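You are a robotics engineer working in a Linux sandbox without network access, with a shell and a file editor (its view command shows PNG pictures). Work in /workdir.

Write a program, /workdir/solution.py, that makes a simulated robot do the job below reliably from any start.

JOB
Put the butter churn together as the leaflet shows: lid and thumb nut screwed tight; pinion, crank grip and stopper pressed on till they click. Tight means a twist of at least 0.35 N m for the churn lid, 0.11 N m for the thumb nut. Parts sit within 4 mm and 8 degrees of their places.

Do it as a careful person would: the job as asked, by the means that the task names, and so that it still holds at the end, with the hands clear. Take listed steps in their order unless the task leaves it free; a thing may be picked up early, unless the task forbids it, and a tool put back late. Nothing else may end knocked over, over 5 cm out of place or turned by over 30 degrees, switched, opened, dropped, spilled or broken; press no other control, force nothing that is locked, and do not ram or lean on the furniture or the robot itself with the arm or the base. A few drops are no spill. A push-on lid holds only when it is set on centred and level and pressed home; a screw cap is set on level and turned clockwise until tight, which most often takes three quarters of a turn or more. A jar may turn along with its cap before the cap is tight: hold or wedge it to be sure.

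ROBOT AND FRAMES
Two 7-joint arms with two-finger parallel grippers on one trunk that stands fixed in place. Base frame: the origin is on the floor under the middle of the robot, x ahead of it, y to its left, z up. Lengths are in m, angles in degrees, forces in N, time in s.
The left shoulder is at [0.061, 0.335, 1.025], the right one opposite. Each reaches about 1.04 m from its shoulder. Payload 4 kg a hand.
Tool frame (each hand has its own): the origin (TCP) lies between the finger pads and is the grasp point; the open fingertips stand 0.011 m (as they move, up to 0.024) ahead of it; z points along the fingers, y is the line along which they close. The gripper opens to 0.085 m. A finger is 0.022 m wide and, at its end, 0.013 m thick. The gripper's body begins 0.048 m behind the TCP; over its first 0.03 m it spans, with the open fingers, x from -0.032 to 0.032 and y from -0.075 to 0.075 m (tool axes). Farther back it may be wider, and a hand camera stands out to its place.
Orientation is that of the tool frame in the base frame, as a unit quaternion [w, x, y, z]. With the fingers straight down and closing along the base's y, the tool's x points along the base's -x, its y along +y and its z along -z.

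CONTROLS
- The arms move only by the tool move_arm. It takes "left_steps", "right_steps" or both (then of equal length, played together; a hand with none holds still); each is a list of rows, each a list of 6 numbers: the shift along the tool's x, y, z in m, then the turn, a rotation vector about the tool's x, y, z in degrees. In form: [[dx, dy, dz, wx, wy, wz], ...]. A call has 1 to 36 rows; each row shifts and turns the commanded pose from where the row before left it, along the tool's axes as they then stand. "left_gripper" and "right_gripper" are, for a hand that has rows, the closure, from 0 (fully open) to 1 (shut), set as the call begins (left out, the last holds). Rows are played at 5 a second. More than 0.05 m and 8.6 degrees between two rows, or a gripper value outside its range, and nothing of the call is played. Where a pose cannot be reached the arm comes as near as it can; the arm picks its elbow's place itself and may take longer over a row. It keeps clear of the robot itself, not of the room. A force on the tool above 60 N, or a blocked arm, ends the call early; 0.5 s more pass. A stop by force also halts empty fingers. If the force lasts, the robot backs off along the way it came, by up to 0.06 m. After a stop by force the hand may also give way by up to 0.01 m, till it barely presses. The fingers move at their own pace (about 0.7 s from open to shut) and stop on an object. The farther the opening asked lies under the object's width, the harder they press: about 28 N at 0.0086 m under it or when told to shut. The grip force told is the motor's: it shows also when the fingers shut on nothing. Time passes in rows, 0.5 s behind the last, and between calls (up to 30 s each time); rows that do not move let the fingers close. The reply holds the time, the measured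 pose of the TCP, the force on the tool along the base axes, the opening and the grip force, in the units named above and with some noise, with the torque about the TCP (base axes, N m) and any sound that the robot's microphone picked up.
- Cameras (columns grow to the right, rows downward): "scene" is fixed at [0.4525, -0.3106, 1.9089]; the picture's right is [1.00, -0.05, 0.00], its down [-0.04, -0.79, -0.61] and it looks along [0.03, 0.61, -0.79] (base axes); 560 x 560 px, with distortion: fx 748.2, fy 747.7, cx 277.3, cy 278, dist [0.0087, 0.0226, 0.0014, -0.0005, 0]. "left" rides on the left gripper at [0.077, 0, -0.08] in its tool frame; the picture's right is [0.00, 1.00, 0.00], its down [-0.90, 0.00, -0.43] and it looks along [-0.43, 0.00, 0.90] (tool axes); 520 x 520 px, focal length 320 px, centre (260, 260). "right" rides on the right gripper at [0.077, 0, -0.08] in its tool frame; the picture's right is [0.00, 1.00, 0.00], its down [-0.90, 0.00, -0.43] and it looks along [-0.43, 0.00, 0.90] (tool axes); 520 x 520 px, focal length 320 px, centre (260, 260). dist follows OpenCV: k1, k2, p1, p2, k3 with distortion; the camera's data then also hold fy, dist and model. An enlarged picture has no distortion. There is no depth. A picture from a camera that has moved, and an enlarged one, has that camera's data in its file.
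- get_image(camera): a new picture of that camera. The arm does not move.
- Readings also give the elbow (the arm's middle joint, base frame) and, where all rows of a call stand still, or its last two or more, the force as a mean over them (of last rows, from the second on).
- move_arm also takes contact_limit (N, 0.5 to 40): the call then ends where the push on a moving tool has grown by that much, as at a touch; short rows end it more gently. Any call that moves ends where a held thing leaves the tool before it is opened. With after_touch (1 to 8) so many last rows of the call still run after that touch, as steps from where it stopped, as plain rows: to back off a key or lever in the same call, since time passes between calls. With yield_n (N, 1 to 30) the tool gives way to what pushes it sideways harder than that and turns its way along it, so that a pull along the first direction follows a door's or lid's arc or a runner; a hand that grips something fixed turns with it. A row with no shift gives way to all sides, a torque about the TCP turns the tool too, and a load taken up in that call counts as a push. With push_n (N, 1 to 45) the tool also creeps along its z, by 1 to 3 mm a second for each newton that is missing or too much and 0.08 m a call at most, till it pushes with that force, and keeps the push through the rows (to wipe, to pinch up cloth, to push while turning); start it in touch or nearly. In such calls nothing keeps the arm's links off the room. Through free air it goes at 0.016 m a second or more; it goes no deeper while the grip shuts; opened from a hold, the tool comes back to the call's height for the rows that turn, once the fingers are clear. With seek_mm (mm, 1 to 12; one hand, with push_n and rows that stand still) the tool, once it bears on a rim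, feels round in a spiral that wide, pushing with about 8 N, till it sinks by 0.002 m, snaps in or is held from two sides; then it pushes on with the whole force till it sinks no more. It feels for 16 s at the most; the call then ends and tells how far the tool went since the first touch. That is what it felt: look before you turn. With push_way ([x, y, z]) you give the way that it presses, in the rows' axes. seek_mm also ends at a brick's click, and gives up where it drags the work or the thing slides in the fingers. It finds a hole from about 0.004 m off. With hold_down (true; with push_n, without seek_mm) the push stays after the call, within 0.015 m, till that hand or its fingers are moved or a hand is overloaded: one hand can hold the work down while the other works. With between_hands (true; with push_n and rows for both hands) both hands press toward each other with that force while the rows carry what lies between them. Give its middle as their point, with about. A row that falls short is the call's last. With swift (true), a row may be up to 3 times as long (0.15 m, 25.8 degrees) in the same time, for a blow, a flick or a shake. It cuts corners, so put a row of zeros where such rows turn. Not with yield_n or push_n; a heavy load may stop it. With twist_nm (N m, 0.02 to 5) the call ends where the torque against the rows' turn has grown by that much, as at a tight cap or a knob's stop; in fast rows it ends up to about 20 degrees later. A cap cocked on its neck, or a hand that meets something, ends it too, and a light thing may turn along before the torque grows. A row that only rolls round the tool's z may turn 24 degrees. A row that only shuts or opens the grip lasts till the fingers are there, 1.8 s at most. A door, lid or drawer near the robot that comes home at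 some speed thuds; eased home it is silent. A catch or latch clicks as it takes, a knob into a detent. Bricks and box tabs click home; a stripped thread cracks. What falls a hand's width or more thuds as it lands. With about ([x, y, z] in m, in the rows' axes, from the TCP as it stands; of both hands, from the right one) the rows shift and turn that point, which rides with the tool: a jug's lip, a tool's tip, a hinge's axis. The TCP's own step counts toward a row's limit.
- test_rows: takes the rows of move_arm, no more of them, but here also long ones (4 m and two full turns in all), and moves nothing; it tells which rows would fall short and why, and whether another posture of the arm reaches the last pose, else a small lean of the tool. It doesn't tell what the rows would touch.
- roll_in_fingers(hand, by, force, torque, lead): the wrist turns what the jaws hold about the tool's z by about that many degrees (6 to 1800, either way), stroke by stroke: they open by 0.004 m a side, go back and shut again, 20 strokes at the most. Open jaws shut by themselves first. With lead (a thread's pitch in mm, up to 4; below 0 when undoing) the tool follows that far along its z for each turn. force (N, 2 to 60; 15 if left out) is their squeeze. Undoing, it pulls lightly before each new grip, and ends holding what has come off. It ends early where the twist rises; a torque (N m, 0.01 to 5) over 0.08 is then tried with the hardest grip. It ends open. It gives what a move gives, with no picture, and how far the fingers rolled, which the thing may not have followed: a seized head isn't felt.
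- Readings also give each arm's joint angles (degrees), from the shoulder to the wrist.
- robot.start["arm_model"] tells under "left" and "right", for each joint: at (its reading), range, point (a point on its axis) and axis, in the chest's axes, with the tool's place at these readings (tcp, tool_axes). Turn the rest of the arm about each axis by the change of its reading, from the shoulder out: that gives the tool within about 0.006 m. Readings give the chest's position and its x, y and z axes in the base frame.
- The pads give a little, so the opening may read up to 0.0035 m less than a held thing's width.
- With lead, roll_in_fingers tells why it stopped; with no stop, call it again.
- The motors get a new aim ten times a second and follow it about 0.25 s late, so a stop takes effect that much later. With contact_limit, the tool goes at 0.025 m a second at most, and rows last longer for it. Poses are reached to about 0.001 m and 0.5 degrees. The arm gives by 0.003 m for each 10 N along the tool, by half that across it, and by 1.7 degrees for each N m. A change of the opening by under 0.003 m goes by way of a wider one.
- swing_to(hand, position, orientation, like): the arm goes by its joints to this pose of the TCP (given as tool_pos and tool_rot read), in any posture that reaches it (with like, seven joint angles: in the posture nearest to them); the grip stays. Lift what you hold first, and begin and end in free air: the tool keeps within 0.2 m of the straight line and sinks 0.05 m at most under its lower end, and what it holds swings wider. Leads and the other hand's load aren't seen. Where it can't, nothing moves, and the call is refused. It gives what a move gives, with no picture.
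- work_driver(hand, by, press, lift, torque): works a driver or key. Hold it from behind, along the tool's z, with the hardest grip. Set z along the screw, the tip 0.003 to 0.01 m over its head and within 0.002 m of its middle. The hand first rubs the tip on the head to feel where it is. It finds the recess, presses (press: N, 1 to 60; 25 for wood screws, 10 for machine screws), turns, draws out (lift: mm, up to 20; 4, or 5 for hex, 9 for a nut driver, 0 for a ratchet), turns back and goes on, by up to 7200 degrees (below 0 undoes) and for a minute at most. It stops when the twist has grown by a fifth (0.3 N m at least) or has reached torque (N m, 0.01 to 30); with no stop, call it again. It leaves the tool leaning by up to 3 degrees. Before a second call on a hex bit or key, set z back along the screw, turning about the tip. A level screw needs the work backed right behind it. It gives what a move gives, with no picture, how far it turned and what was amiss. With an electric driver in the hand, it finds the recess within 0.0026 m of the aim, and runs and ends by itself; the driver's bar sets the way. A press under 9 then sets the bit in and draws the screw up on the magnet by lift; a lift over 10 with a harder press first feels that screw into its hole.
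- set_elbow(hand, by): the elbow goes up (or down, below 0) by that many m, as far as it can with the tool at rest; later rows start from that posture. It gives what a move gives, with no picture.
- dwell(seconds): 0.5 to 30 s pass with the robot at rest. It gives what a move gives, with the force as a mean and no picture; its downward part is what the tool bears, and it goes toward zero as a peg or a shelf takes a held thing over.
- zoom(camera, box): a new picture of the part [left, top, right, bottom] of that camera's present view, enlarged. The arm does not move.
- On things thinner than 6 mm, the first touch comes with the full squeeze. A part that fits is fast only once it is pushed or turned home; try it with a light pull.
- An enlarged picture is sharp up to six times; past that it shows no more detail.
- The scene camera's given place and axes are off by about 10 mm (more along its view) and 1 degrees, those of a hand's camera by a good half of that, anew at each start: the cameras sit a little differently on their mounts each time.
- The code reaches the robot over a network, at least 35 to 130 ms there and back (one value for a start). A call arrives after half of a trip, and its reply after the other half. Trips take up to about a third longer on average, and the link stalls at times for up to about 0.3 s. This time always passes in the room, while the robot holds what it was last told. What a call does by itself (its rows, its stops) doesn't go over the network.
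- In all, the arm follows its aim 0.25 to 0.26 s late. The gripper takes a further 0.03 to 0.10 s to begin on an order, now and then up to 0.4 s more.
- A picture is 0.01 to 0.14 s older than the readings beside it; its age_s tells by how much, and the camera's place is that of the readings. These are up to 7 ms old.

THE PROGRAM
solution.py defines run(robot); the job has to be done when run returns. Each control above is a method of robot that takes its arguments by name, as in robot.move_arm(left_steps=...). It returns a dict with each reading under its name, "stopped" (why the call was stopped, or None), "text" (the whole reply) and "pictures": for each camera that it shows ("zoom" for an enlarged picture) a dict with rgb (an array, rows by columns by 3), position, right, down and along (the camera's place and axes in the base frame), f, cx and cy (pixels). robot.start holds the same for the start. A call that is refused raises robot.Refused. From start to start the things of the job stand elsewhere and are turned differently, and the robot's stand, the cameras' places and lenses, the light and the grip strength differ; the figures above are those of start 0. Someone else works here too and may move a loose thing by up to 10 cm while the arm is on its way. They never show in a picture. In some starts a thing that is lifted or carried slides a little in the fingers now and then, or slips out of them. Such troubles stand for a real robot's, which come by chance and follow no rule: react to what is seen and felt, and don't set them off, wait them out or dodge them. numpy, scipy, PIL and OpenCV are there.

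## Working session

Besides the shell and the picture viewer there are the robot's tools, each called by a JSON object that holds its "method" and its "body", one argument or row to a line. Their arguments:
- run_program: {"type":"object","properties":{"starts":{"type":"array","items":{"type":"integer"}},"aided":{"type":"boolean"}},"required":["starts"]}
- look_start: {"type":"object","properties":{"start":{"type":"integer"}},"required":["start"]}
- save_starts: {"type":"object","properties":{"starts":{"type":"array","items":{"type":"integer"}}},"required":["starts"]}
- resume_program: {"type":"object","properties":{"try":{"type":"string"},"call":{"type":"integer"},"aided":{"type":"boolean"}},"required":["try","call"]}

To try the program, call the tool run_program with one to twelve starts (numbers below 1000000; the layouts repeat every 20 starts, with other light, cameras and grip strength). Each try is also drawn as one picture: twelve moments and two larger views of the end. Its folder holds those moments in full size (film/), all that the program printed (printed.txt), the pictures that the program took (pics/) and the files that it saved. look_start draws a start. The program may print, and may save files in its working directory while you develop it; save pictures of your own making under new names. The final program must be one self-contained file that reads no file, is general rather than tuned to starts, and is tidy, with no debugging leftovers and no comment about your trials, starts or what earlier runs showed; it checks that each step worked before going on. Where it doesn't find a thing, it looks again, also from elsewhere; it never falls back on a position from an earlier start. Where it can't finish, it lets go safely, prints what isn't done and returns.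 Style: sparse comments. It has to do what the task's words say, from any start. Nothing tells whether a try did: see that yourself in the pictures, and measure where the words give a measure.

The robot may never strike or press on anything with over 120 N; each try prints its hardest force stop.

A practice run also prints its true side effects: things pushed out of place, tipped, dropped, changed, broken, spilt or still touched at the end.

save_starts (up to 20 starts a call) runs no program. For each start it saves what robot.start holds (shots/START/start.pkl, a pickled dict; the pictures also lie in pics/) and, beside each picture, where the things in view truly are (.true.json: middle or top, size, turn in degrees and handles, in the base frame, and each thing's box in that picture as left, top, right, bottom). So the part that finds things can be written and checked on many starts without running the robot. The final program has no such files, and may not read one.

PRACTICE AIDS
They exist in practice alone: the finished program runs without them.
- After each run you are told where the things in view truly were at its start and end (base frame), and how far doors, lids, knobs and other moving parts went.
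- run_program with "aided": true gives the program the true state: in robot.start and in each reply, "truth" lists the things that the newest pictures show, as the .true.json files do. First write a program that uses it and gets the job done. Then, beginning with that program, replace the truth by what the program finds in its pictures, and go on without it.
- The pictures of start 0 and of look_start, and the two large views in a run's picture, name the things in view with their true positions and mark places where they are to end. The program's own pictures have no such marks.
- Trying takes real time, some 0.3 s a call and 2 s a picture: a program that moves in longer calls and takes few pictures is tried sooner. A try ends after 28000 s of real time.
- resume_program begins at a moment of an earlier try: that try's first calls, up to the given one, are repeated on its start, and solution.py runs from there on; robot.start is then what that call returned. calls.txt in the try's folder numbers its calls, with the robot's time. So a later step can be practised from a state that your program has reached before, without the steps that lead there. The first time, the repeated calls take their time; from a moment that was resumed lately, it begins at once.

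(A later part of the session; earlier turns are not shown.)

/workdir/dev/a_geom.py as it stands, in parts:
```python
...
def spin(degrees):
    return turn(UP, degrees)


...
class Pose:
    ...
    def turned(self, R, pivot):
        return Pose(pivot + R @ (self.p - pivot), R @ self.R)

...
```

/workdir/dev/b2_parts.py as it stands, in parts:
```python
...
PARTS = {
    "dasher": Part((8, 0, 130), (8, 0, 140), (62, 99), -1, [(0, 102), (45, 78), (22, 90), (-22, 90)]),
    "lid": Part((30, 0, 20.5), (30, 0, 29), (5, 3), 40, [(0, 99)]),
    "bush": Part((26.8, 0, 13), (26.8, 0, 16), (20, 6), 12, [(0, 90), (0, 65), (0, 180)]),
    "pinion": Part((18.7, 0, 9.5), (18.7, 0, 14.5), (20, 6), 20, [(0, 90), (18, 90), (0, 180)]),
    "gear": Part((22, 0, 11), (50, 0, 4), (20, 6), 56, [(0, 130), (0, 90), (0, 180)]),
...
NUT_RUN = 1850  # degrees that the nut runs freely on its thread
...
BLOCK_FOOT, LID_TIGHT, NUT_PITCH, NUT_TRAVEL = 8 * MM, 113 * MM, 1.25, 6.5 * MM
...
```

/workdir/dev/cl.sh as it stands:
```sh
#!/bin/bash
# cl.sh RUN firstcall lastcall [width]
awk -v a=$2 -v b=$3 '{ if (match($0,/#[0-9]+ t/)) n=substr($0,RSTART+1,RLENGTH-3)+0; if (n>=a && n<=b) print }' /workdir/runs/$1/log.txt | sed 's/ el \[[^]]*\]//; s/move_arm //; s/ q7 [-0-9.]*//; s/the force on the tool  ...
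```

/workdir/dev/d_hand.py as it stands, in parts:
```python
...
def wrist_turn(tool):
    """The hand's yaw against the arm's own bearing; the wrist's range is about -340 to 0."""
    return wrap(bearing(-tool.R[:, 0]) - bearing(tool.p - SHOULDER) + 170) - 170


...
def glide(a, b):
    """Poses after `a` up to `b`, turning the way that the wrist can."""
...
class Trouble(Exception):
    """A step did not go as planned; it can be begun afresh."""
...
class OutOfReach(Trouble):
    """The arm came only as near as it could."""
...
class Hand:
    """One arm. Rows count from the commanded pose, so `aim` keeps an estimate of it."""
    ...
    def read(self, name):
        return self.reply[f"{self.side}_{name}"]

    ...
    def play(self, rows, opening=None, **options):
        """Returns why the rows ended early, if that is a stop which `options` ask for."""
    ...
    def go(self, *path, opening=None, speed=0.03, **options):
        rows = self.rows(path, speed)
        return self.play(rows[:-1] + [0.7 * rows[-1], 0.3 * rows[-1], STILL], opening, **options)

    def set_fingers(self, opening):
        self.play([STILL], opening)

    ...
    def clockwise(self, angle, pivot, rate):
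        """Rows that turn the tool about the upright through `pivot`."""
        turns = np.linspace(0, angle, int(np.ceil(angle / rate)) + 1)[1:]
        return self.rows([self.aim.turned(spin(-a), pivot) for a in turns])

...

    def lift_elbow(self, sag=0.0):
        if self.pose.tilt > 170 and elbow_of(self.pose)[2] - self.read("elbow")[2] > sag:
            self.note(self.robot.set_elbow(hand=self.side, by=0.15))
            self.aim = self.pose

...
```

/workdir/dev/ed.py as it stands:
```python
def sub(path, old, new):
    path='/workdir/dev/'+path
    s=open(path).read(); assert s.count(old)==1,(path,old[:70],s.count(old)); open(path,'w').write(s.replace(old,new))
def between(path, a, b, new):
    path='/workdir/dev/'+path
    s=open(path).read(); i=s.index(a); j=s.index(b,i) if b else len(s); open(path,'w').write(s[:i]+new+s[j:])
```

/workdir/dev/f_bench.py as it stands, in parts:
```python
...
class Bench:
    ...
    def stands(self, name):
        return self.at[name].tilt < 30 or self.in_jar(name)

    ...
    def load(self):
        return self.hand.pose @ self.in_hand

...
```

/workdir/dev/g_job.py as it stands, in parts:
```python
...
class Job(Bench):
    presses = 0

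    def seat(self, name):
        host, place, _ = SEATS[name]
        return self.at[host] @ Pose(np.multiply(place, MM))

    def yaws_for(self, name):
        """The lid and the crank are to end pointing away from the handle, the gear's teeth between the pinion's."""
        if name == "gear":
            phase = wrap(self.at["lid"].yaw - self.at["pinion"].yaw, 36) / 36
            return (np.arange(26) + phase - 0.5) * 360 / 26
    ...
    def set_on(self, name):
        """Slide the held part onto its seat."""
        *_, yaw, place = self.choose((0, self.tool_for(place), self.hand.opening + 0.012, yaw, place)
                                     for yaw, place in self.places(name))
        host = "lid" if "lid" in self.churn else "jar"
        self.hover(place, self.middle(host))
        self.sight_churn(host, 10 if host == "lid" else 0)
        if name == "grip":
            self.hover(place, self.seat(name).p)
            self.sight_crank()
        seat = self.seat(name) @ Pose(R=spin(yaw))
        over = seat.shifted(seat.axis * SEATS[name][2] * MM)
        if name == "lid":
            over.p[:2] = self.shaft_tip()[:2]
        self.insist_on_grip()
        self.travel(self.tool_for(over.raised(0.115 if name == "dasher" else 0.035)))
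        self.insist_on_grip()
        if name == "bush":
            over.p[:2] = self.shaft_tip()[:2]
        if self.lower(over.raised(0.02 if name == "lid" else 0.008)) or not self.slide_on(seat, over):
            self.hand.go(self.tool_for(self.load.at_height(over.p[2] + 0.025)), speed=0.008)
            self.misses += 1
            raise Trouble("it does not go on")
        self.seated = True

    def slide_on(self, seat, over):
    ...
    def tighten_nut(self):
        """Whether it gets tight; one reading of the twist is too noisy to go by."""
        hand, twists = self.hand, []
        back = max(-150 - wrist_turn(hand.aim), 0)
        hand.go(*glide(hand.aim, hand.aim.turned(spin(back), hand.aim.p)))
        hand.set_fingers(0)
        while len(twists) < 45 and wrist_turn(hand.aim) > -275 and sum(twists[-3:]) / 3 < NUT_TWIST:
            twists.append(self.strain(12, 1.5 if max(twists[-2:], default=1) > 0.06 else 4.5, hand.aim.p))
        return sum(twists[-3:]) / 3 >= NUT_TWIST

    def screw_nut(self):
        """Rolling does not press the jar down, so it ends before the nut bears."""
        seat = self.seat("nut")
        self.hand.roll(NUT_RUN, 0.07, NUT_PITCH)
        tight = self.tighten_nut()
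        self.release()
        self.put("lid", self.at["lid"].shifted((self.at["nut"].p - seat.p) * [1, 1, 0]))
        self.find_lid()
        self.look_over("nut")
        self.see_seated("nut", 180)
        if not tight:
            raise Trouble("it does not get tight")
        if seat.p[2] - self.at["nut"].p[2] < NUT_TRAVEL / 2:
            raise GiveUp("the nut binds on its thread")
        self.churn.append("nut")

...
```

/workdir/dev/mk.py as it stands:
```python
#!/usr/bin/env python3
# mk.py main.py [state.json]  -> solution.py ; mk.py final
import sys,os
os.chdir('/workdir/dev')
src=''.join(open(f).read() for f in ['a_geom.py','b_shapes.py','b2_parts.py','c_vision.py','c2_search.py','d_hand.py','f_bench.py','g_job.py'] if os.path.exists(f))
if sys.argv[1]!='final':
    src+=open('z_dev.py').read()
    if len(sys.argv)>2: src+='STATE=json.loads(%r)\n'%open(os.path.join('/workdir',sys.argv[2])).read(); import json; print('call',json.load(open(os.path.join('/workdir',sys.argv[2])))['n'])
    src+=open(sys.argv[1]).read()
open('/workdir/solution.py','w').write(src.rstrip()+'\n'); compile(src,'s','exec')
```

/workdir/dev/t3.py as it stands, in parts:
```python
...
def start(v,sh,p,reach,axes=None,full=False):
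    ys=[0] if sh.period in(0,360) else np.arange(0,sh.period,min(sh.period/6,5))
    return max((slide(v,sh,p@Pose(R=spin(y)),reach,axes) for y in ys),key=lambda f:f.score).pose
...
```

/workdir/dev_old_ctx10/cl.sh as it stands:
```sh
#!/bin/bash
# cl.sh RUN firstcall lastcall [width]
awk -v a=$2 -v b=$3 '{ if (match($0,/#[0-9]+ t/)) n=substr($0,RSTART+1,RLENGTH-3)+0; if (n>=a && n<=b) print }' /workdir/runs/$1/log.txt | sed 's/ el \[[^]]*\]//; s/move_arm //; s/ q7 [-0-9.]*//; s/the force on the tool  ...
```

```bash
cd /workdir; bash dev/cl.sh 082_start263 214 262 330 | grep -v "TRUTH"; grep -h "out of reach" runs/0[4-8]*/log.txt | grep "push_n" | cut -c1-420 | tail -12
```

```text
 #215 t353.7 {8, cl: 6} (543.7,453.5,979.3 yaw -21.6 tilt 0.8) F [0.6, 0.5, 0.1] Tz 0.0 w 0.0271
 > slide_on (545.6,455.3,938.2 yaw 27.3 tilt 0.0) (545.6,455.3,938.2 yaw 27.3 tilt 0.0)
  #216 t355.4 {6, cl: 6} (544.1,454.3,970.5 yaw -21.4 tilt 0.6) F [0.5, -0.6, 2.4] Tz 0.0 w 0.0271
  #217 t357.0 {5, push_n: 7.0} (544.1,454.3,970.5 yaw -21.4 tilt 0.6) F [-0.5, -0.7, 7.3] Tz 0.01 w 0.0271
 < slide_on True 
> fasten nut
 #218 t423.2 roll_in_fingers  (545.0,453.8,968.0 yaw 28.8 tilt 0.2) F [-0.2, -0.4, 0.1] Tz -0.05 w 0.0405 fingers rolled: 1030.0 strokes: 6
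 #219 t483.0 roll_in_fingers {hand: left, by: 820.0, force: 20, torque: 0.07, lead: 1.25} (545.1,451.9,965.7 yaw -11.7 tilt 0.8) F [-0.8, -0.3, -0.8] Tz 0.01 w 0.0405 fingers rolled: 760.0 strokes: 5
 #220 t496.0 roll_in_fingers {hand: left, by: 60.0, force: 20, torque: 0.07, lead: 1.25} (545.4,452.7,965.8 yaw -10.5 tilt 1.1) F [-0.1, -0.3, -0.6] Tz 0.02 w 0.0397 fingers rolled: 60.0 strokes: 1
 #221 t497.2 {3} (545.4,452.7,965.8 yaw -10.5 tilt 1.1) F [0.2, 0.0, -0.2] Tz -0.02 w 0.0397
 #222 t498.4 {1, gripper: 1.0} (545.4,452.3,965.8 yaw -10.5 tilt 1.1) F [-1.0, -1.6, -0.6] Tz 0.01 w 0.0264
 #223 t499.8 {4, push_n: 12.0} (545.4,452.3,965.8 yaw -12.1 tilt 1.1) F [-1.1, -0.1, 11.6] Tz -0.03 w 0.0264
 #224 t501.5 {6, push_n: 12.0} (545.3,452.3,965.7 yaw -16.4 tilt 1.3) F [-0.1, 0.1, 11.9] Tz 0.06 w 0.0264
 #225 t503.3 {6, push_n: 12.0} (545.4,452.3,965.7 yaw -20.9 tilt 1.2) F [-0.4, -0.9, 11.4] Tz -0.02 w 0.0264
 #226 t505.1 {6, push_n: 12.0} (545.4,452.3,965.7 yaw -25.5 tilt 1.1) F [0.7, 0.3, 12.8] Tz 0.01 w 0.0268
 #227 t506.9 {6, push_n: 12.0} (545.4,452.3,965.6 yaw -30.0 tilt 1.1) F [0.1, 0.8, 12.1] Tz 0.03 w 0.0268
 #228 t508.7 {6, push_n: 12.0} (545.3,452.3,965.6 yaw -34.4 tilt 1.2) F [1.3, 0.3, 11.2] Tz 0.02 w 0.0268
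 #229 t509.6 {6, push_n: 12.0} (545.2,452.3,965.6 yaw -36.1 tilt 1.2) F [2.0, 1.9, 11.9] Tz -0.02 w 0.0268 left hand out of reach, approached as far as the arm can: row 2 (row 2: joint 6, 7 at its end (1 is at the shoulder); short by 0.0 m and 1.0 degrees)
! fasten OutOfReach('out of reach')
> fasten nut
 #230 t538.0 roll_in_fingers  (544.3,453.0,964.2 yaw 161.7 tilt 0.8) F [-0.6, -0.1, -0.6] Tz 0.01 w 0.0398 fingers rolled: 38.0 strokes: 2 stopped: the twist at the wrist rose to the torque asked for
 #231 t541.0 {12} (544.6,453.0,964.3 yaw -136.6 tilt 0.8) F [0.0, 0.4, -0.3] Tz 0.02 w 0.0398
 #232 t542.2 {1, gripper: 1.0} (544.8,452.9,964.1 yaw -136.1 tilt 0.8) F [0.5, -0.7, -0.4] Tz 0.02 w 0.0272
 #233 t543.5 {4, push_n: 12.0} (544.8,452.8,964.1 yaw -137.5 tilt 0.8) F [-2.0, 1.6, 12.9] Tz 0.08 w 0.0272
 #234 t544.9 {4, push_n: 12.0} (544.9,452.8,964.2 yaw -139.1 tilt 0.9) F [-1.5, -0.1, 12.6] Tz 0.1 w 0.0272
 #235 t546.3 {4, push_n: 12.0} (544.7,452.8,964.2 yaw -140.4 tilt 1.1) F [1.4, -1.1, 12.4] Tz 0.09 w 0.0272
 #236 t547.7 {4, push_n: 12.0} (544.7,452.7,964.2 yaw -142.1 tilt 1.2) F [-0.1, 0.2, 12.4] Tz 0.16 w 0.0272
 #237 t549.1 {4, push_n: 12.0} (544.7,452.7,964.2 yaw -143.4 tilt 1.1) F [-0.3, -0.2, 13.3] Tz 0.15 w 0.0272
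 #238 t550.5 {4, push_n: 12.0} (544.8,452.7,964.2 yaw -145.0 tilt 1.1) F [-1.2, 0.5, 11.5] Tz 0.14 w 0.0272
 #239 t551.9 {4, push_n: 12.0} (544.8,452.7,964.1 yaw -146.5 tilt 1.1) F [-0.7, 0.0, 12.5] Tz 0.19 w 0.0272
 #240 t553.2 {4, push_n: 12.0} (544.8,452.7,964.1 yaw -147.9 tilt 1.1) F [-0.2, 0.6, 11.3] Tz 0.22 w 0.0272
 #241 t554.8 {5, push_n: 1.0} (544.4,452.6,964.2 yaw -148.1 tilt 1.0) F [1.7, -2.4, 1.9] Tz 0.06 w 0.0272
 #242 t555.8 {1, gripper: 0.539} (543.6,452.7,963.5 yaw -148.1 tilt 1.0) F [0.5, -0.1, 0.6] Tz 0.04 w 0.0394
 > find_lid
  #243 t558.1 set_elbow {hand: left, by: 0.15} (543.7,452.6,963.5 yaw -148.1 tilt 1.0) F [0.4, 0.5, -1.4] Tz 0.0 w 0.0394 left hand out of reach, approached as far as the arm can: row 1
  #244 t559.4 {3} (542.9,452.3,979.7 yaw -148.1 tilt 1.0) F [-0.1, 1.1, 0.1] Tz -0.01 w 0.0394
  #245 t564.9 {25, gripper: 0.0} (537.8,475.5,1060.7 yaw -3.2 tilt 0.2) F [0.4, -0.2, -0.1] Tz 0.0 w 0.0854
  locate tip Fit(518.2,478.4,853.2 yaw -43.7 tilt 0.0) s=0.55
 #247 t568.6 {5, gripper: 0.0} (563.6,450.1,1039.8 yaw -6.3 tilt 0.1) F [1.0, -0.3, -0.9] Tz -0.01 w 0.0854
 locate lid Fit(518.5,478.9,853.2 yaw -44.1 tilt 0.0) s=0.72
 locate nut Fit(544.5,453.1,931.7 yaw -96.1 tilt 0.0) s=0.84
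> square_crank
 #250 t570.8 {4, gripper: 0.0} (564.3,451.2,1040.2 yaw -6.3 tilt 0.2) F [-0.6, 0.1, -0.1] Tz -0.02 w 0.0854
 locate lid Fit(518.7,478.8,853.2 yaw -44.1 tilt 0.0) s=0.73
 locate crank Fit(544.8,453.5,919.2 yaw -44.2 tilt 1.5) s=0.72
> pick grip
 #253 t576.2 {16, gripper: 0.435} (618.5,215.9,846.8 yaw -50.2 tilt 0.3) F [0.1, -0.8, 0.7] Tz -0.01 w 0.048
 locate grip Fit(617.7,214.9,739.2 yaw 0.0 tilt 0.7) s=0.67
 locate grip Fit(617.6,215.0,740.2 yaw 0.1 tilt 0.0) s=0.62
 AT grip (617.6,215.0,740.2 yaw 0.1 tilt 0.0) mid [0.6176 0.215  0.7622]
 #255 t578.0 {3, cl: 6} (617.4,215.7,827.3 yaw -50.1 tilt 0.2) F [-0.8, 0.5, -0.3] Tz 0.02 w 0.048
 #256 t580.5 {10, cl: 6} (616.3,215.4,788.3 yaw -50.2 tilt 0.2) F [0.1, -0.6, 0.5] Tz 0.03 w 0.048
 #257 t581.7 {1, gripper: 1.0} (616.4,215.5,788.5 yaw -50.2 tilt 0.2) F [1.0, 0.0, 0.7] Tz 0.01 w 0.0258
 #258 t583.3 {5} (617.3,214.8,818.4 yaw -50.2 tilt 0.1) F [-0.6, 0.1, -0.3] Tz -0.01 w 0.0258
 grip grip s=0.61 skew 0.1 (0.7,0.9,-47.9 yaw 50.3 tilt 0.1) True
> set_on grip
 #260 t587.7 {18} (561.4,448.2,1027.8 yaw -34.4 tilt 1.5) F [0.4, 0.1, -0.2] Tz -0.03 w 0.025
 locate lid Fit(519.0,479.1,853.2 yaw -43.6 tilt 0.0) s=0.68
 #262 t590.0 {7} (636.2,379.8,1026.9 yaw -34.4 tilt 1.5) F [0.2, -0.2, -0.4] Tz -0.01 w 0.025
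 locate crank Fit(545.4,453.8,919.0 yaw -44.5 tilt 1.6) s=0.53
 grip grip s=0.63 skew 0.3 (0.6,0.8,-47.4 yaw 50.3 tilt 0.3) True
 #229 t509.6 move_arm {steps: 6, push_n: 12.0} (545.2,452.3,965.6 yaw -36.1 tilt 1.2) F [2.0, 1.9, 11.9] Tz -0.02 w 0.0268 q7 175.6 el [0.33, 0.63, 1.12] left hand out of reach, approached as far as the arm can: row 2 (row 2: joint 6, 7 at its end (1 is at the shoulder); short by 0.0 m and 1.0 degrees)
```

```bash
cd /workdir && grep -h "^ *#2\(1[7-9]\|2[0-3]\|29\|3[01]\|4[2-7]\) " runs/082_start263/log.txt | sed 's/{.*} (/(/; s/F \[[^]]*\]//' | cut -c1-200; echo; for f in runs/07[0-9]*/log.txt runs/082*/log.txt runs/06[0-9]*/log.txt; do l=$(grep roll_in_fingers $f | grep -v "twist at" | tail -1 | sed 's/{.*} (/(/; s/F \[[^]]*\]//; s/fingers rolled.*//; s/.*roll_in_fingers//; s/Tz.*q7/q7/'); [ -n "$l" ] && echo "${f:5:12} $l"; done | tail -45; python3 - <<'E'
import pickle,glob
s=pickle.load(open(sorted(glob.glob('/workdir/shots/*/start.pkl'))[0],'rb'))
print([k for k in s]); print([(j['at'],j['range']) for j in s['arm_model']['left']['joints']] if 'joints' in s['arm_model']['left'] else s['arm_model']['left'])
E
```

```text
  #217 t357.0 move_arm (544.1,454.3,970.5 yaw -21.4 tilt 0.6)  Tz 0.01 w 0.0271 q7 -134.9 el [0.27, 0.34, 1.38]
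 #218 t423.2 roll_in_fingers (545.0,453.8,968.0 yaw 28.8 tilt 0.2)  Tz -0.05 w 0.0405 q7 148.3 el [0.25, 0.47, 1.37] fingers rolled: 1030.0 strokes: 6
 #219 t483.0 roll_in_fingers (545.1,451.9,965.7 yaw -11.7 tilt 0.8)  Tz 0.01 w 0.0405 q7 175.5 el [0.24, 0.55, 1.34] fingers rolled: 760.0 strokes: 5
 #220 t496.0 roll_in_fingers (545.4,452.7,965.8 yaw -10.5 tilt 1.1)  Tz 0.02 w 0.0397 q7 175.5 el [0.24, 0.55, 1.34] fingers rolled: 60.0 strokes: 1
 #221 t497.2 move_arm (545.4,452.7,965.8 yaw -10.5 tilt 1.1)  Tz -0.02 w 0.0397 q7 175.5 el [0.24, 0.55, 1.34]
 #222 t498.4 move_arm (545.4,452.3,965.8 yaw -10.5 tilt 1.1)  Tz 0.01 w 0.0264 q7 175.5 el [0.24, 0.55, 1.34]
 #223 t499.8 move_arm (545.4,452.3,965.8 yaw -12.1 tilt 1.1)  Tz -0.03 w 0.0264 q7 176.6 el [0.25, 0.54, 1.34]
 #229 t509.6 move_arm (545.2,452.3,965.6 yaw -36.1 tilt 1.2)  Tz -0.02 w 0.0268 q7 175.6 el [0.33, 0.63, 1.12] left hand out of reach, approached as far as the arm can: row 2 (row 2: joint 6, 7 at its
 #230 t538.0 roll_in_fingers (544.3,453.0,964.2 yaw 161.7 tilt 0.8)  Tz 0.01 w 0.0398 q7 -4.9 el [0.26, 0.58, 1.3] fingers rolled: 38.0 strokes: 2 stopped: the twist at the wrist rose to the torque as
 #231 t541.0 move_arm (544.6,453.0,964.3 yaw -136.6 tilt 0.8)  Tz 0.02 w 0.0398 q7 -59.3 el [0.25, 0.55, 1.33]
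 #242 t555.8 move_arm (543.6,452.7,963.5 yaw -148.1 tilt 1.0)  Tz 0.04 w 0.0394 q7 -49.0 el [0.24, 0.55, 1.33]
  #243 t558.1 set_elbow (543.7,452.6,963.5 yaw -148.1 tilt 1.0)  Tz 0.0 w 0.0394 q7 -25.0 el [0.25, 0.43, 1.39] left hand out of reach, approached as far as the arm can: row 1
  #244 t559.4 move_arm (542.9,452.3,979.7 yaw -148.1 tilt 1.0)  Tz -0.01 w 0.0394 q7 -24.7 el [0.24, 0.42, 1.39]
  #245 t564.9 move_arm (537.8,475.5,1060.7 yaw -3.2 tilt 0.2)  Tz 0.0 w 0.0854 q7 -154.1 el [0.25, 0.36, 1.4]
 #247 t568.6 move_arm (563.6,450.1,1039.8 yaw -6.3 tilt 0.1)  Tz -0.01 w 0.0854 q7 -154.5 el [0.27, 0.35, 1.39]

074_start201  (570.8,474.6,968.1 yaw 104.6 tilt 0.2)  q7 83.6 el [0.28, 0.44, 1.37] 
074_start237  (617.5,463.7,966.2 yaw 39.2 tilt 0.6)  q7 140.9 el [0.31, 0.46, 1.33] 
082_start263  (545.4,452.7,965.8 yaw -10.5 tilt 1.1)  q7 175.5 el [0.24, 0.55, 1.34] 
082_start266  (544.5,462.8,965.9 yaw 107.7 tilt 0.7)  q7 79.3 el [0.25, 0.43, 1.38] 
060_start101  (542.6,468.3,968.7 yaw 28.2 tilt 0.0)  q7 150.1 el [0.24, 0.48, 1.37] 
060_start102  (610.2,487.1,966.6 yaw 15.9 tilt 0.5)  q7 163.9 el [0.3, 0.49, 1.33] 
060_start103  (592.5,515.2,967.5 yaw 25.2 tilt 0.3)  q7 156.6 el [0.28, 0.51, 1.33] 
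060_start103  (579.7,482.4,969.0 yaw 27.8 tilt 0.4)  q7 151.4 el [0.27, 0.49, 1.35] 
060_start104  (619.0,518.9,968.4 yaw 34.1 tilt 0.4)  q7 151.1 el [0.31, 0.5, 1.32] 
060_start108  (546.7,453.2,968.8 yaw 24.0 tilt 0.2)  q7 152.2 el [0.25, 0.48, 1.37] 
062_start106  (631.1,488.2,967.6 yaw 26.2 tilt 0.5)  q7 156.4 el [0.32, 0.48, 1.32] 
063_start100  (596.9,521.6,968.0 yaw 30.3 tilt 0.1)  q7 154.7 el [0.29, 0.5, 1.33] 
063_start102  (635.8,489.5,967.9 yaw 26.6 tilt 0.3)  q7 156.3 el [0.32, 0.48, 1.32] 
063_start102  (598.5,466.5,967.3 yaw 8.6 tilt 0.6)  q7 167.9 el [0.29, 0.49, 1.34] 
063_start104  (540.7,449.2,966.9 yaw -12.7 tilt 0.1)  q7 175.5 el [0.25, 0.55, 1.34] 
064_start102  (609.6,499.7,967.7 yaw 33.0 tilt 0.0)  q7 149.4 el [0.3, 0.49, 1.33] 
064_start102  (635.4,494.5,967.6 yaw 21.9 tilt 0.2)  q7 159.8 el [0.32, 0.49, 1.31] 
064_start103  (628.4,471.0,968.4 yaw 13.6 tilt 0.8)  q7 165.8 el [0.32, 0.49, 1.32] 
064_start105  (533.4,469.2,966.8 yaw 22.8 tilt 0.7)  q7 155.2 el [0.23, 0.49, 1.38] 
064_start109  (561.8,492.1,970.9 yaw 27.2 tilt 0.7)  q7 154.1 el [0.26, 0.5, 1.36] 
068_start101  (543.9,466.9,967.6 yaw -7.5 tilt 0.4)  q7 175.4 el [0.25, 0.54, 1.34] 
068_start102  (609.0,484.9,968.6 yaw 22.2 tilt 1.0)  q7 157.5 el [0.29, 0.49, 1.33] 
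068_start103  (594.3,460.4,967.9 yaw 26.7 tilt 0.3)  q7 150.2 el [0.28, 0.48, 1.34] 
068_start105  (618.6,463.5,966.1 yaw 18.4 tilt 0.3)  q7 159.5 el [0.31, 0.48, 1.33] 
068_start108  (545.1,464.7,967.8 yaw 29.7 tilt 0.9)  q7 148.6 el [0.25, 0.48, 1.37] 
068_start108  (600.7,468.3,967.2 yaw 36.5 tilt 0.2)  q7 142.7 el [0.29, 0.48, 1.34] 
068_start231  (626.3,471.7,968.7 yaw 25.0 tilt 0.4)  q7 154.3 el [0.32, 0.48, 1.32] 
069_start300  (607.5,502.8,968.9 yaw 25.0 tilt 0.4)  q7 157.3 el [0.3, 0.5, 1.33] 
069_start301  (572.8,480.0,968.5 yaw 26.4 tilt 0.4)  q7 153.4 el [0.27, 0.49, 1.35] 
069_start302  (561.8,437.9,965.0 yaw -3.7 tilt 0.7)  q7 175.5 el [0.27, 0.48, 1.36] 
069_start303  (538.8,439.2,969.1 yaw 18.9 tilt 0.8)  q7 155.1 el [0.24, 0.48, 1.37] 
069_start304  (623.4,523.5,968.3 yaw 27.4 tilt 0.6)  q7 158.3 el [0.31, 0.5, 1.32] 
069_start305  (633.0,490.0,969.8 yaw 21.2 tilt 0.7)  q7 160.6 el [0.32, 0.49, 1.32] 
069_start306  (543.1,462.5,969.1 yaw 26.9 tilt 0.7)  q7 150.5 el [0.24, 0.48, 1.37] 
069_start307  (600.7,524.8,970.1 yaw 32.5 tilt 0.5)  q7 152.7 el [0.29, 0.5, 1.33] 
['stopped', 'text', 't', 'left_tool_pos', 'left_tool_rot', 'left_ft_force', 'left_wrist_torque', 'left_opening', 'left_finger_force', 'left_joint angles', 'left_elbow', 'right_tool_pos', 'right_tool_rot', 'right_ft_force', 'right_wrist_torque', 'right_opening', 'right_finger_force', 'right_joint angles', 'right_elbow', 'chest position', 'chest axes', 'pictures', 'arm_model']
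{'at': [10.67, 15.37, 49.65, 80.66, -11.68, 89.28, -141.89], 'range': [[-175.0, 175.0], [-126.0, 126.0], [-175.0, 175.0], [2.0, 145.0], [-175.0, 175.0], [-117.0, 117.0], [-175.0, 175.0]], 'point': [[0.06, 0.33, -0.1284], [0.061, 0.3353, 0.0], [0.117, 0.3312, 0.2029], [0.1756, 0.316, 0.4044], [0.3435, 0.4397, 0.4005], [0.4269, 0.5049, 0.3991], [0.427, 0.5047, 0.2317]], 'axis': [[0.0, 0.0, -1.0], [0.1851, 0.9827, 0.0], [0.2605, -0.0491, 0.9642], [-0.6023, 0.7723, 0.202], [0.7869, 0.617, -0.0128], [-0.617, 0.7869, -0.0004], [0.0001, -0.0005, -1.0]], 'slides': [False, False, False, False, False, False, False], 'tcp': [0.427, 0.5046, 0.0896], 'tool_axes': [[-1.0, 0.0002, -0.0001], [0.0002, 1.0, -0.0005], [0.0001, -0.0005, -1.0]]}
```

```bash
cd /workdir && python3 - <<'E'
exec(open('/workdir/dev/ed.py').read())
sub('d_hand.py','''    def lift_elbow(self, sag=0.0):''','''    def unwind(self):
        """Rolling may leave the wrist so far round that only the joint's own reading tells how it stands."""
        back = max(self.read("joint angles")[6] + 60, 0)
        self.go(*(self.aim.turned(spin(angle), self.aim.p) for angle in (back / 2, back)))

    def lift_elbow(self, sag=0.0):''')
sub('g_job.py','''        back = max(-150 - wrist_turn(hand.aim), 0)
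        hand.go(*glide(hand.aim, hand.aim.turned(spin(back), hand.aim.p)))
''','''        if hand.opening < PARTS["nut"].width + 0.005:
            hand.set_fingers(hand.opening + 0.013)
        hand.unwind()
''')
sub('g_job.py','''        seat = self.seat("nut")
        self.hand.roll(NUT_RUN, 0.07, NUT_PITCH)
''','''        seat, run, self.free_run = self.seat("nut"), self.free_run, 0
        self.hand.roll(run, 0.07, NUT_PITCH)
''')
sub('g_job.py','''        if not tight:
            raise Trouble("it does not get tight")
        if seat.p[2] - self.at["nut"].p[2] < NUT_TRAVEL / 2:
''','''        sunk = seat.p[2] - self.at["nut"].p[2]
        if not tight:
            self.free_run = NUT_RUN * (1 - max(sunk + 0.0015, 0) / NUT_TRAVEL)
            raise Trouble("it does not get tight")
        if sunk < NUT_TRAVEL / 2:
''')
sub('g_job.py','''    presses = 0
''','''    presses = 0
    free_run = NUT_RUN
''')
sub('g_job.py','''            raise Trouble("it does not go on")
        self.seated = True
''','''            raise Trouble("it does not go on")
        self.seated, self.free_run = True, NUT_RUN
''')
E
grep -n '"nut"' dev/b2_parts.py; grep -l "Q5" runs/0[6-8]*/log.txt | head; sed -n 80,140p dev/z_dev.py
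cat > dev/e25.py <<'E'
# stress: nut. mode 0: roll ends at the wrist's far end; 1: Trouble in mid tightening; 2: first roll too short
MODE=[None]; N=[0]; S=[0]
_roll=Hand.roll
def roll(self,angle,*a):
    N[0]+=1
    if MODE[0] is None:
        MODE[0]=int(abs(self.robot.start['left_tool_pos'][0])*1e4)%3; EVENTS.append(f'mode {MODE[0]}')
    EVENTS.append(f'roll {angle:.0f}')
    if MODE[0]==2 and N[0]==1: angle=1000
    _roll(self,angle,*a)
    if MODE[0]==0 and N[0]==1:
        left=176-self.read('joint angles')[6]
        if left>3: self.play(self.clockwise(left,self.aim.p,8))
    EVENTS.append('q7 %.0f'%self.read('joint angles')[6])
Hand.roll=roll
_strain=Job.strain
def strain(self,*a):
    r=_strain(self,*a)
    if self.held=='nut':
        S[0]+=1
        if MODE[0] in (0,1) and S[0]==(6 if MODE[0]==1 else 1000): raise OutOfReach('stress')
    return r
Job.strain=strain
_tn=Job.tighten_nut
def tn(self):
    s=S[0]; r=_tn(self); EVENTS.append(f'tight {r} after {S[0]-s}'); return r
Job.tighten_nut=tn
E
python3 dev/mk.py e25.py
```

```text
27:    "nut": Shape([Lathe([(8.9, 0), (8.9, 8.9)], [(5.5, 0), (4, 1.5), (4, 8.9)]),
64:    "nut": Part((27.7, 0, 10), (27.7, 0, 15.5), (4, 1.8), 16, [(0, 90), (15, 90), (0, 63), (15, 63), (0, 180)]),
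69:PRESSED, SCREWED = ("pinion", "grip", "stopper"), ("lid", "nut")
78:         "nut": ("lid", (36.5, 0, 85), 0), "grip": ("crank", (60, 0, 12), 20), "stopper": ("lid", (-33, 0, 18.7), 10)}
88:         "nut": (17, (-0.04, -0.06, -9, -9), (0.1, 0.1, -0.4, 9)),
runs/062_start1065/log.txt
runs/063_start1007/log.txt
runs/063_start1025/log.txt
runs/069_start302/log.txt
    for n in names:
        if n in job.at: log('AT',n,ps(job.at[n]),'mid',job.middle(n))
        tr(n)
def cal(job):
    json.dump(dict(mount=[job.hand.mount.p.tolist(),job.hand.mount.R.tolist()]),open('state_cal.json','w')); log('table',job.table)
    T={NAMES[k]:truepose(t) for k,t in SPY[0].truth.items() if k in NAMES}
    log('SURVEY',*[f'{n}:{np.linalg.norm(p.p-T[n].p)*1e3:.1f}'+(f'/{wrap(p.yaw-T[n].yaw):.0f}' if SHAPES[n].period==360 else '') for n,p in job.at.items() if n in T])
after('sight',report); after('search',lambda j,*n: len(n)==1 and report(j,*n)); after('calibrate',cal); after('fasten',lambda j,n: tr(n,'jar',*['crank']*(n in('nut','grip'))))
after('check_grip',lambda j: j.held and log('grip',j.held,f's={j.grip_score:.2f} skew {j.skew:.1f}',ps(Pose(R=FINGERS_DOWN)@j.in_hand),j.well_held()))
trace(Job,'take_off','find_lid','pick','set_on','fasten','put_down','find','search','slide_on','shaft_tip','withdraw','square_crank')
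_jh=jar_heading
def jar_heading(view,foot):
    r=_jh(view,foot); t=SPY[0].truth.get('churn jar'); log('HEADING',round(r[0],1),wrap(r[1]),t and t['yaw'])
    if t and (r[0]<=2 or abs(wrap(r[1]-t['yaw']))>2.5): EVENTS.append(f'heading {r[0]:.1f} {wrap(r[1]-t["yaw"]):.0f}')
    return r
_advance=Job.advance
def advance(self,name):
    try: _advance(self,name)
    except Exception as e:
        EVENTS.append(f'{name}@{SPY[0].n}:{type(e).__name__[0]} {str(e)[:28]}')
        if not isinstance(e,(Trouble,GiveUp)): log(traceback.format_exc())
        raise
Job.advance=advance; EVENTS=[]
_run=run
def run(robot):
    robot=Spy(robot)
    try: _run(robot)
    except Exception: traceback.print_exc(); log(traceback.format_exc())
    finally: finish(); print(*EVENTS,sep='; '); log('EVENTS',*EVENTS); import resource; log('RES',resource.getrusage(0).ru_maxrss//1000,'MB',round(time.process_time()),'s')
```

```bash
cd /workdir && for f in runs/062_start1065 runs/063_start1007 runs/063_start1025 runs/069_start302; do echo $f $(grep -c Q5 $f/log.txt); grep -m2 Q5 $f/log.txt | sed 's/F \[[^]]*\]//' | cut -c1-220; done; grep -A4 -B2 "roll_in" runs/069_start302/log.txt | sed 's/F \[[^]]*\]//' | cut -c1-200; grep -n "class Part" -A16 dev/b2_parts.py
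```

```text
runs/062_start1065 9
 #331 t577.5 move_arm {steps: 12, gripper: 0.415} (453.9,652.4,817.0 yaw 14.9 tilt 31.9)  Tz 0.02 w 0.0505 q7 -49.3 Q5 -100.9 el [0.24, 0.5, 1.37]
 #333 t581.7 move_arm {steps: 3, contact_limit: 6} (462.8,655.1,801.7 yaw 14.9 tilt 31.9)  Tz 0.01 w 0.0505 q7 -45.9 Q5 -105.3 el [0.25, 0.51, 1.36]
runs/063_start1007 4
 #385 t792.2 move_arm {steps: 23} (524.1,375.2,810.9 yaw -29.3 tilt 37.1)  Tz 0.0 w 0.0209 q7 -27.3 Q5 -103.8 el [0.3, 0.41, 1.36]
 #386 t794.9 move_arm {steps: 11, contact_limit: 3} (525.3,373.5,770.7 yaw -29.5 tilt 37.1)  Tz 0.01 w 0.0209 q7 -17.5 Q5 -112.9 el [0.34, 0.42, 1.33] stopped in row 11 (left hand): the force on the tool changed by as mu
runs/063_start1025 4
 #501 t1098.4 move_arm {steps: 24} (589.3,330.2,814.5 yaw -29.6 tilt 46.5)  Tz -0.01 w 0.0203 q7 -15.1 Q5 -120.6 el [0.33, 0.43, 1.33]
 #502 t1101.2 move_arm {steps: 11, contact_limit: 3} (588.8,329.7,771.7 yaw -29.6 tilt 46.5)  Tz 0.0 w 0.0203 q7 -8.1 Q5 -126.2 el [0.36, 0.43, 1.3]
runs/069_start302 4
 #201 t338.6 move_arm {steps: 3} (348.5,631.7,815.4 yaw 30.1 tilt 23.8)  Tz -0.01 w 0.027 q7 -59.2 Q5 -100.4 el [0.22, 0.46, 1.39]
 #202 t341.4 move_arm {steps: 11, contact_limit: 3} (348.6,631.9,776.1 yaw 30.2 tilt 24.0)  Tz -0.02 w 0.027 q7 -43.5 Q5 -116.9 el [0.27, 0.48, 1.36] stopped in row 11 (left hand): the force on the tool changed by as muc
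 < slide_on True 
> fasten nut
 #221 t432.8 roll_in_fingers {hand: left, by: 1800, force: 20, torque: 0.07, lead: 1.25} (561.6,438.5,967.8 yaw 25.9 tilt 0.0)  Tz 0.02 w 0.0409 q7 149.9 el [0.26, 0.47, 1.37] fingers rolled: 1030.0 s
 #222 t492.5 roll_in_fingers {hand: left, by: 1800, force: 20, torque: 0.07, lead: 1.25} (561.8,437.9,965.0 yaw -3.7 tilt 0.7)  Tz -0.03 w 0.0409 q7 175.5 el [0.27, 0.48, 1.36] fingers rolled: 750.0 s
 #223 t518.4 roll_in_fingers {hand: left, by: 1800, force: 20, torque: 0.07, lead: 1.25} (561.7,437.8,963.9 yaw 100.0 tilt 0.2)  Tz 0.0 w 0.0409 q7 84.1 el [0.27, 0.42, 1.38] fingers rolled: 119.0 str
 #224 t523.0 move_arm {steps: 20} (561.7,438.0,963.8 yaw -137.9 tilt 0.4)  Tz 0.03 w 0.0409 q7 -24.3 el [0.28, 0.36, 1.38]
 #225 t524.3 move_arm {steps: 1, gripper: 1.0} (561.9,437.7,963.9 yaw -137.9 tilt 0.4)  Tz -0.02 w 0.0275 q7 -24.3 el [0.28, 0.36, 1.38]
 #226 t525.7 move_arm {steps: 4, push_n: 12.0} (562.0,437.7,963.8 yaw -139.3 tilt 0.3)  Tz 0.08 w 0.0275 q7 -23.1 el [0.28, 0.36, 1.38]
 #227 t527.1 move_arm {steps: 4, push_n: 12.0} (561.9,437.6,963.8 yaw -140.7 tilt 0.2)  Tz 0.07 w 0.0275 q7 -22.1 el [0.28, 0.36, 1.38]
39:class Part:
40-    """How a part is handled; lengths in mm, angles in degrees.
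41-
42-    hold:   the width between the pads, and the x and z of the fingertips on the upright part
43-    waist:  the same for the part that has fallen over, with the point that the pads are to cover
44-    slack:  how far it may sit askew and off centre in the fingers and still be fitted
45-    rights: the tilt from which it settles upright
46-    rests:  its other ways to lie, as turns about its own z and then about y
47-    """
48-
49-    def __init__(self, hold, waist, slack, rights, rests):
50-        self.width, self.tips = hold[0] * MM, np.array([hold[1], 0, hold[2]]) * MM
51-        self.waist_width, self.waist = waist[0] * MM, np.array([waist[1], 0, waist[2]]) * MM
52-        self.skew, self.offset, self.rights = slack[0], slack[1] * MM, rights
53-        self.rests = [turn((0, 1, 0), tilt) @ spin(roll) for roll, tilt in rests]
54-        self.lying = rests[0][1]
55-
```

{"method": "run_program", "body": {
  "starts": [321,322,323,324,325,326],
  "aided": true
}}

```text
start 321: the program ran to its end; ended at 766 s after 405 calls; force stops 0; side effects: none; picture: runs/083_start321/film.png
truly, at the start (base frame, m): churn jar middle [0.516, 0.508, 0.802], turned -27.0 degrees; churn dasher middle [0.478, 0.706, 0.829], turned 63.0 degrees; shaft bush middle [0.437, 0.431, 0.75], turned 46.0 degrees; drive gear middle [0.308, 0.642, 0.752], turned 51.0 degrees; churn crank middle [0.533, 0.284, 0.756], turned -44.0 degrees; churn lid middle [0.701, 0.391, 0.782], turned -45.0 degrees; pinion gear middle [0.339, 0.543, 0.75], turned 77.0 degrees; thumb nut middle [0.651, 0.267, 0.751], turned 40.0 degrees; crank grip middle [0.79, 0.261, 0.762], turned 10.0 degrees; stopper middle [0.451, 0.785, 0.754], turned 11.0 degrees; dasher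 block middle [0.478, 0.706, 0.754], turned 63.0 degrees; churn leaflet middle [0.769, 0.737, 0.873], turned -41.0 degrees
truly, at the end (base frame, m): churn jar middle [0.517, 0.507, 0.802], turned -28.0 degrees; churn dasher middle [0.541, 0.494, 0.828], turned 48.0 degrees; shaft bush middle [0.541, 0.494, 0.883], turned 56.0 degrees; drive gear middle [0.572, 0.478, 0.906], turned 9.0 degrees; churn crank middle [0.6, 0.463, 0.934], turned -29.0 degrees; churn lid middle [0.541, 0.494, 0.896], turned -28.0 degrees; pinion gear middle [0.541, 0.494, 0.904], turned 34.0 degrees; thumb nut middle [0.573, 0.478, 0.942], turned -61.0 degrees; crank grip middle [0.626, 0.448, 0.951], turned 30.0 degrees; stopper middle [0.511, 0.51, 0.885], turned -26.0 degrees
The churn is put together.
mode 2; roll 1850; q7 127; tight False after 33; nut@243:T it does not get tight; roll 485; q7 127; tight False after 35; nut@296:T it does not get tight; roll -369; q7 -101; tight True after 42

start 322: the program ran to its end; ended at 689 s after 317 calls; force stops 0; side effects: none; picture: runs/083_start322/film.png
truly, at the start (base frame, m): churn jar middle [0.533, 0.497, 0.802], turned -62.0 degrees; churn dasher middle [0.475, 0.668, 0.829], turned 35.0 degrees; shaft bush middle [0.375, 0.423, 0.75], turned 69.0 degrees; drive gear middle [0.305, 0.639, 0.752], turned 49.0 degrees; churn crank middle [0.527, 0.314, 0.756], turned -18.0 degrees; churn lid middle [0.735, 0.368, 0.782], turned -18.0 degrees; pinion gear middle [0.352, 0.524, 0.75], turned 44.0 degrees; thumb nut middle [0.601, 0.357, 0.751], turned 57.0 degrees; crank grip middle [0.585, 0.256, 0.762], turned 69.0 degrees; stopper middle [0.275, 0.698, 0.754], turned 52.0 degrees; dasher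 block middle [0.475, 0.668, 0.754], turned 35.0 degrees
truly, at the end (base frame, m): churn jar middle [0.532, 0.494, 0.802], turned -64.0 degrees; churn dasher middle [0.544, 0.47, 0.828], turned 6.0 degrees; shaft bush middle [0.544, 0.47, 0.883], turned 38.0 degrees; drive gear middle [0.56, 0.439, 0.906], turned 1.0 degrees; churn crank middle [0.573, 0.411, 0.934], turned -64.0 degrees; churn lid middle [0.544, 0.47, 0.896], turned -63.0 degrees; pinion gear middle [0.544, 0.47, 0.904], turned 3.0 degrees; thumb nut middle [0.56, 0.438, 0.942], turned 175.0 degrees; crank grip middle [0.587, 0.383, 0.951], turned 85.0 degrees; stopper middle [0.528, 0.501, 0.885], turned -32.0 degrees
The churn is put together.
mode 0; roll 1850; q7 164; tight True after 21; stopper@306:T it does not click

start 323: the program ran to its end; ended at 611 s after 289 calls; force stops 0; side effects: none; picture: runs/083_start323/film.png
truly, at the start (base frame, m): churn jar middle [0.5, 0.498, 0.802], turned -43.0 degrees; churn dasher middle [0.504, 0.675, 0.829], turned 28.0 degrees; shaft bush middle [0.323, 0.487, 0.75], turned 31.0 degrees; drive gear middle [0.276, 0.625, 0.752], turned 40.0 degrees; churn crank middle [0.583, 0.3, 0.756], turned -61.0 degrees; churn lid middle [0.716, 0.381, 0.782], turned -35.0 degrees; pinion gear middle [0.402, 0.657, 0.75], turned 23.0 degrees; thumb nut middle [0.517, 0.287, 0.751], turned 30.0 degrees; crank grip middle [0.617, 0.214, 0.762], turned 52.0 degrees; stopper middle [0.472, 0.752, 0.754], turned 75.0 degrees; dasher block middle [0.504, 0.675, 0.754], turned 28.0 degrees; churn leaflet middle [0.806, 0.634, 0.873], turned -41.0 degrees
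truly, at the end (base frame, m): churn jar middle [0.5, 0.497, 0.802], turned -45.0 degrees; churn dasher middle [0.518, 0.478, 0.828], turned 4.0 degrees; shaft bush middle [0.518, 0.477, 0.883], turned -1.0 degrees; drive gear middle [0.542, 0.451, 0.906], turned 8.0 degrees; churn crank middle [0.562, 0.429, 0.934], turned -49.0 degrees; churn lid middle [0.518, 0.478, 0.896], turned -48.0 degrees; pinion gear middle [0.518, 0.478, 0.904], turned -32.0 degrees; thumb nut middle [0.542, 0.451, 0.942], turned -75.0 degrees; crank grip middle [0.583, 0.406, 0.951], turned 72.0 degrees; stopper middle [0.496, 0.503, 0.885], turned 17.0 degrees
The churn is put together.
mode 0; roll 1850; q7 164; tight True after 26

start 324: the program ran to its end; ended at 384 s after 163 calls; force stops 0; side effects: none; picture: runs/083_start324/film.png
truly, at the start (base frame, m): churn jar middle [0.562, 0.542, 0.802], turned -17.0 degrees; churn dasher middle [0.425, 0.644, 0.829], turned 74.0 degrees; shaft bush middle [0.358, 0.429, 0.75], turned 74.0 degrees; drive gear middle [0.299, 0.68, 0.752], turned 55.0 degrees; churn crank middle [0.561, 0.274, 0.756], turned 3.0 degrees; churn lid middle [0.681, 0.406, 0.782], turned -34.0 degrees; pinion gear middle [0.429, 0.482, 0.75], turned 82.0 degrees; thumb nut middle [0.734, 0.306, 0.751], turned 8.0 degrees; crank grip middle [0.66, 0.157, 0.762], turned 79.0 degrees; stopper middle [0.327, 0.612, 0.754], turned 32.0 degrees; dasher block middle [0.425, 0.644, 0.754], turned 74.0 degrees; churn leaflet middle [0.814, 0.651, 0.873], turned -58.0 degrees
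truly, at the end (base frame, m): churn jar middle [0.563, 0.542, 0.802], turned -17.0 degrees; churn dasher middle [0.589, 0.534, 0.828], turned -158.0 degrees; shaft bush middle [0.358, 0.429, 0.75], turned 74.0 degrees; drive gear middle [0.299, 0.68, 0.752], turned 55.0 degrees; churn crank middle [0.561, 0.274, 0.756], turned 3.0 degrees; churn lid middle [0.589, 0.534, 0.899], turned -151.0 degrees; pinion gear middle [0.429, 0.482, 0.75], turned 82.0 degrees; thumb nut middle [0.734, 0.306, 0.751], turned 8.0 degrees; crank grip middle [0.66, 0.157, 0.762], turned 79.0 degrees; stopper middle [0.327, 0.612, 0.754], turned 32.0 degrees; dasher block middle [0.425, 0.644, 0.754], turned 74.0 degrees
Stopped: out of reach. Not fitted: lid, bush, pinion, gear, crank, nut, grip, stopper
dasher@61:L it left the fingers; dasher@124:T it did not stay on its seat; lid@129:O out of reach; lid@147:O out of reach; lid@148:O out of reach; lid@149:O out of reach; lid@150:O out of reach; lid@151:O out of reach; lid@152:O out of reach; lid@153:O out of reach; lid@154:O out of reach; lid@155:O out of reach; lid@156:O out of reach; lid@157:O out of reach; lid@158:O out of reach; lid@159:O out of reach

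start 325: the program ran to its end; ended at 628 s after 297 calls; force stops 0; side effects: none; picture: runs/083_start325/film.png
truly, at the start (base frame, m): churn jar middle [0.577, 0.522, 0.802], turned -26.0 degrees; churn dasher middle [0.409, 0.611, 0.829], turned 72.0 degrees; shaft bush middle [0.459, 0.426, 0.75], turned 28.0 degrees; drive gear middle [0.305, 0.648, 0.752], turned 33.0 degrees; churn crank middle [0.539, 0.301, 0.756], turned -50.0 degrees; churn lid middle [0.683, 0.368, 0.782], turned -27.0 degrees; pinion gear middle [0.349, 0.521, 0.75], turned 49.0 degrees; thumb nut middle [0.61, 0.241, 0.751], turned 29.0 degrees; crank grip middle [0.82, 0.335, 0.762], turned 49.0 degrees; stopper middle [0.328, 0.719, 0.754], turned 75.0 degrees; dasher block middle [0.409, 0.611, 0.754], turned 72.0 degrees
truly, at the end (base frame, m): churn jar middle [0.58, 0.525, 0.802], turned -34.0 degrees; churn dasher middle [0.602, 0.51, 0.828], turned 45.0 degrees; shaft bush middle [0.602, 0.51, 0.883], turned 32.0 degrees; drive gear middle [0.631, 0.488, 0.906], turned -5.0 degrees; churn crank middle [0.656, 0.471, 0.934], turned -35.0 degrees; churn lid middle [0.602, 0.51, 0.896], turned -36.0 degrees; pinion gear middle [0.602, 0.51, 0.904], turned 10.0 degrees; thumb nut middle [0.631, 0.489, 0.942], turned -70.0 degrees; crank grip middle [0.681, 0.454, 0.951], turned 43.0 degrees; stopper middle [0.574, 0.53, 0.885], turned 22.0 degrees; dasher block middle [0.408, 0.611, 0.754], turned 72.0 degrees
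The churn is put together.
mode 1; roll 1850; q7 82; nut@202:O stress; roll 0; q7 -26; tight True after 19; stopper@286:T it does not click

start 326: the program ran to its end; ended at 658 s after 316 calls; force stops 0; side effects: none; picture: runs/083_start326/film.png
truly, at the start (base frame, m): churn jar middle [0.5, 0.509, 0.802], turned -45.0 degrees; churn dasher middle [0.527, 0.688, 0.829], turned 25.0 degrees; shaft bush middle [0.421, 0.4, 0.75], turned 36.0 degrees; drive gear middle [0.394, 0.639, 0.752], turned 78.0 degrees; churn crank middle [0.58, 0.294, 0.756], turned -39.0 degrees; churn lid middle [0.708, 0.418, 0.782], turned -22.0 degrees; pinion gear middle [0.326, 0.54, 0.75], turned 72.0 degrees; thumb nut middle [0.527, 0.251, 0.751], turned 47.0 degrees; crank grip middle [0.785, 0.32, 0.762], turned 28.0 degrees; stopper middle [0.337, 0.677, 0.754], turned 66.0 degrees; dasher block middle [0.527, 0.688, 0.754], turned 25.0 degrees
truly, at the end (base frame, m): churn jar middle [0.5, 0.506, 0.802], turned -49.0 degrees; churn dasher middle [0.517, 0.486, 0.828], turned -4.0 degrees; shaft bush middle [0.517, 0.486, 0.883], turned 88.0 degrees; drive gear middle [0.541, 0.46, 0.906], turned 48.0 degrees; churn crank middle [0.561, 0.436, 0.934], turned -49.0 degrees; churn lid middle [0.517, 0.486, 0.896], turned -48.0 degrees; pinion gear middle [0.517, 0.486, 0.904], turned 34.0 degrees; thumb nut middle [0.541, 0.459, 0.942], turned -53.0 degrees; crank grip middle [0.582, 0.413, 0.951], turned 40.0 degrees; stopper middle [0.495, 0.511, 0.885], turned 8.0 degrees
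The churn is put together.
crank@180:T it is not where it was; mode 1; roll 1850; q7 80; nut@235:O stress; roll 0; q7 -25; tight True after 19
```

```bash
cd /workdir; sed -n '/^ *#117 /,/^ *#150 /p' runs/083_start324/log.txt | grep -v TRUTH | sed 's/F \[[^]]*\]//; s/move_arm //; s/contact_limit/cl/' | cut -c1-330; tail -12 runs/083_start324/log.txt | cut -c1-300
```

```text
> fasten lid
 #159 t371.9 move_arm {steps: 18, push_n: 18.0, twist_nm: 0.15} (590.0,535.4,900.5 yaw -150.7 tilt 0.1) F [-4.2, 0.4, 15.4] Tz 0.0 w 0.03 q7 175.0 Q5 175.7 el [0.33, 0.43, 1.34] left hand out of reach, approached as far as the arm can: row 1 (row 1: joint 5, 7 at its end (1 is at the shoulder); shor
 TRUTH churn jar [0.563, 0.542, 0.802] -17.0 tilt 0 [0.74, 0.865]
 TRUTH churn lid [0.589, 0.535, 0.899] -150.0 tilt 0 [0.856, 0.941]
! fasten OutOfReach('out of reach')
> withdraw
 #160 t373.5 move_arm {steps: 5, push_n: 1.0} (589.9,535.1,900.5 yaw -150.7 tilt 0.2) F [0.0, 2.4, -1.5] Tz 0.01 w 0.03 q7 174.9 Q5 175.7 el [0.33, 0.42, 1.34]
 #161 t375.2 move_arm {steps: 1, gripper: 0.459} (588.9,534.0,899.3 yaw -151.0 tilt 0.5) F [0.1, -0.4, 0.2] Tz -0.03 w 0.0462 q7 175.7 Q5 175.4 el [0.33, 0.42, 1.34]
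 #162 t382.5 move_arm {steps: 26} (328.4,422.8,1100.5 yaw -0.8 tilt 0.3) F [0.6, 0.0, -0.1] Tz -0.01 w 0.0462 q7 45.7 Q5 165.2 el [0.1, 0.21, 1.43]
 #163 t383.5 move_arm {steps: 2} (328.3,422.9,1100.5 yaw -0.3 tilt 0.4) F [-0.3, -0.3, -0.5] Tz 0.02 w 0.0462 q7 45.3 Q5 165.1 el [0.1, 0.21, 1.42]
EVENTS dasher@61:L it left the fingers dasher@124:T it did not stay on its seat lid@129:O out of reach lid@147:O out of reach lid@148:O out of reach lid@149:O out of reach lid@150:O out of reach lid@151:O out of reach lid@152:O out of reach lid@153:O out of reach lid@154:O out of reach lid@155:O out
RES 297 MB 177 s
```

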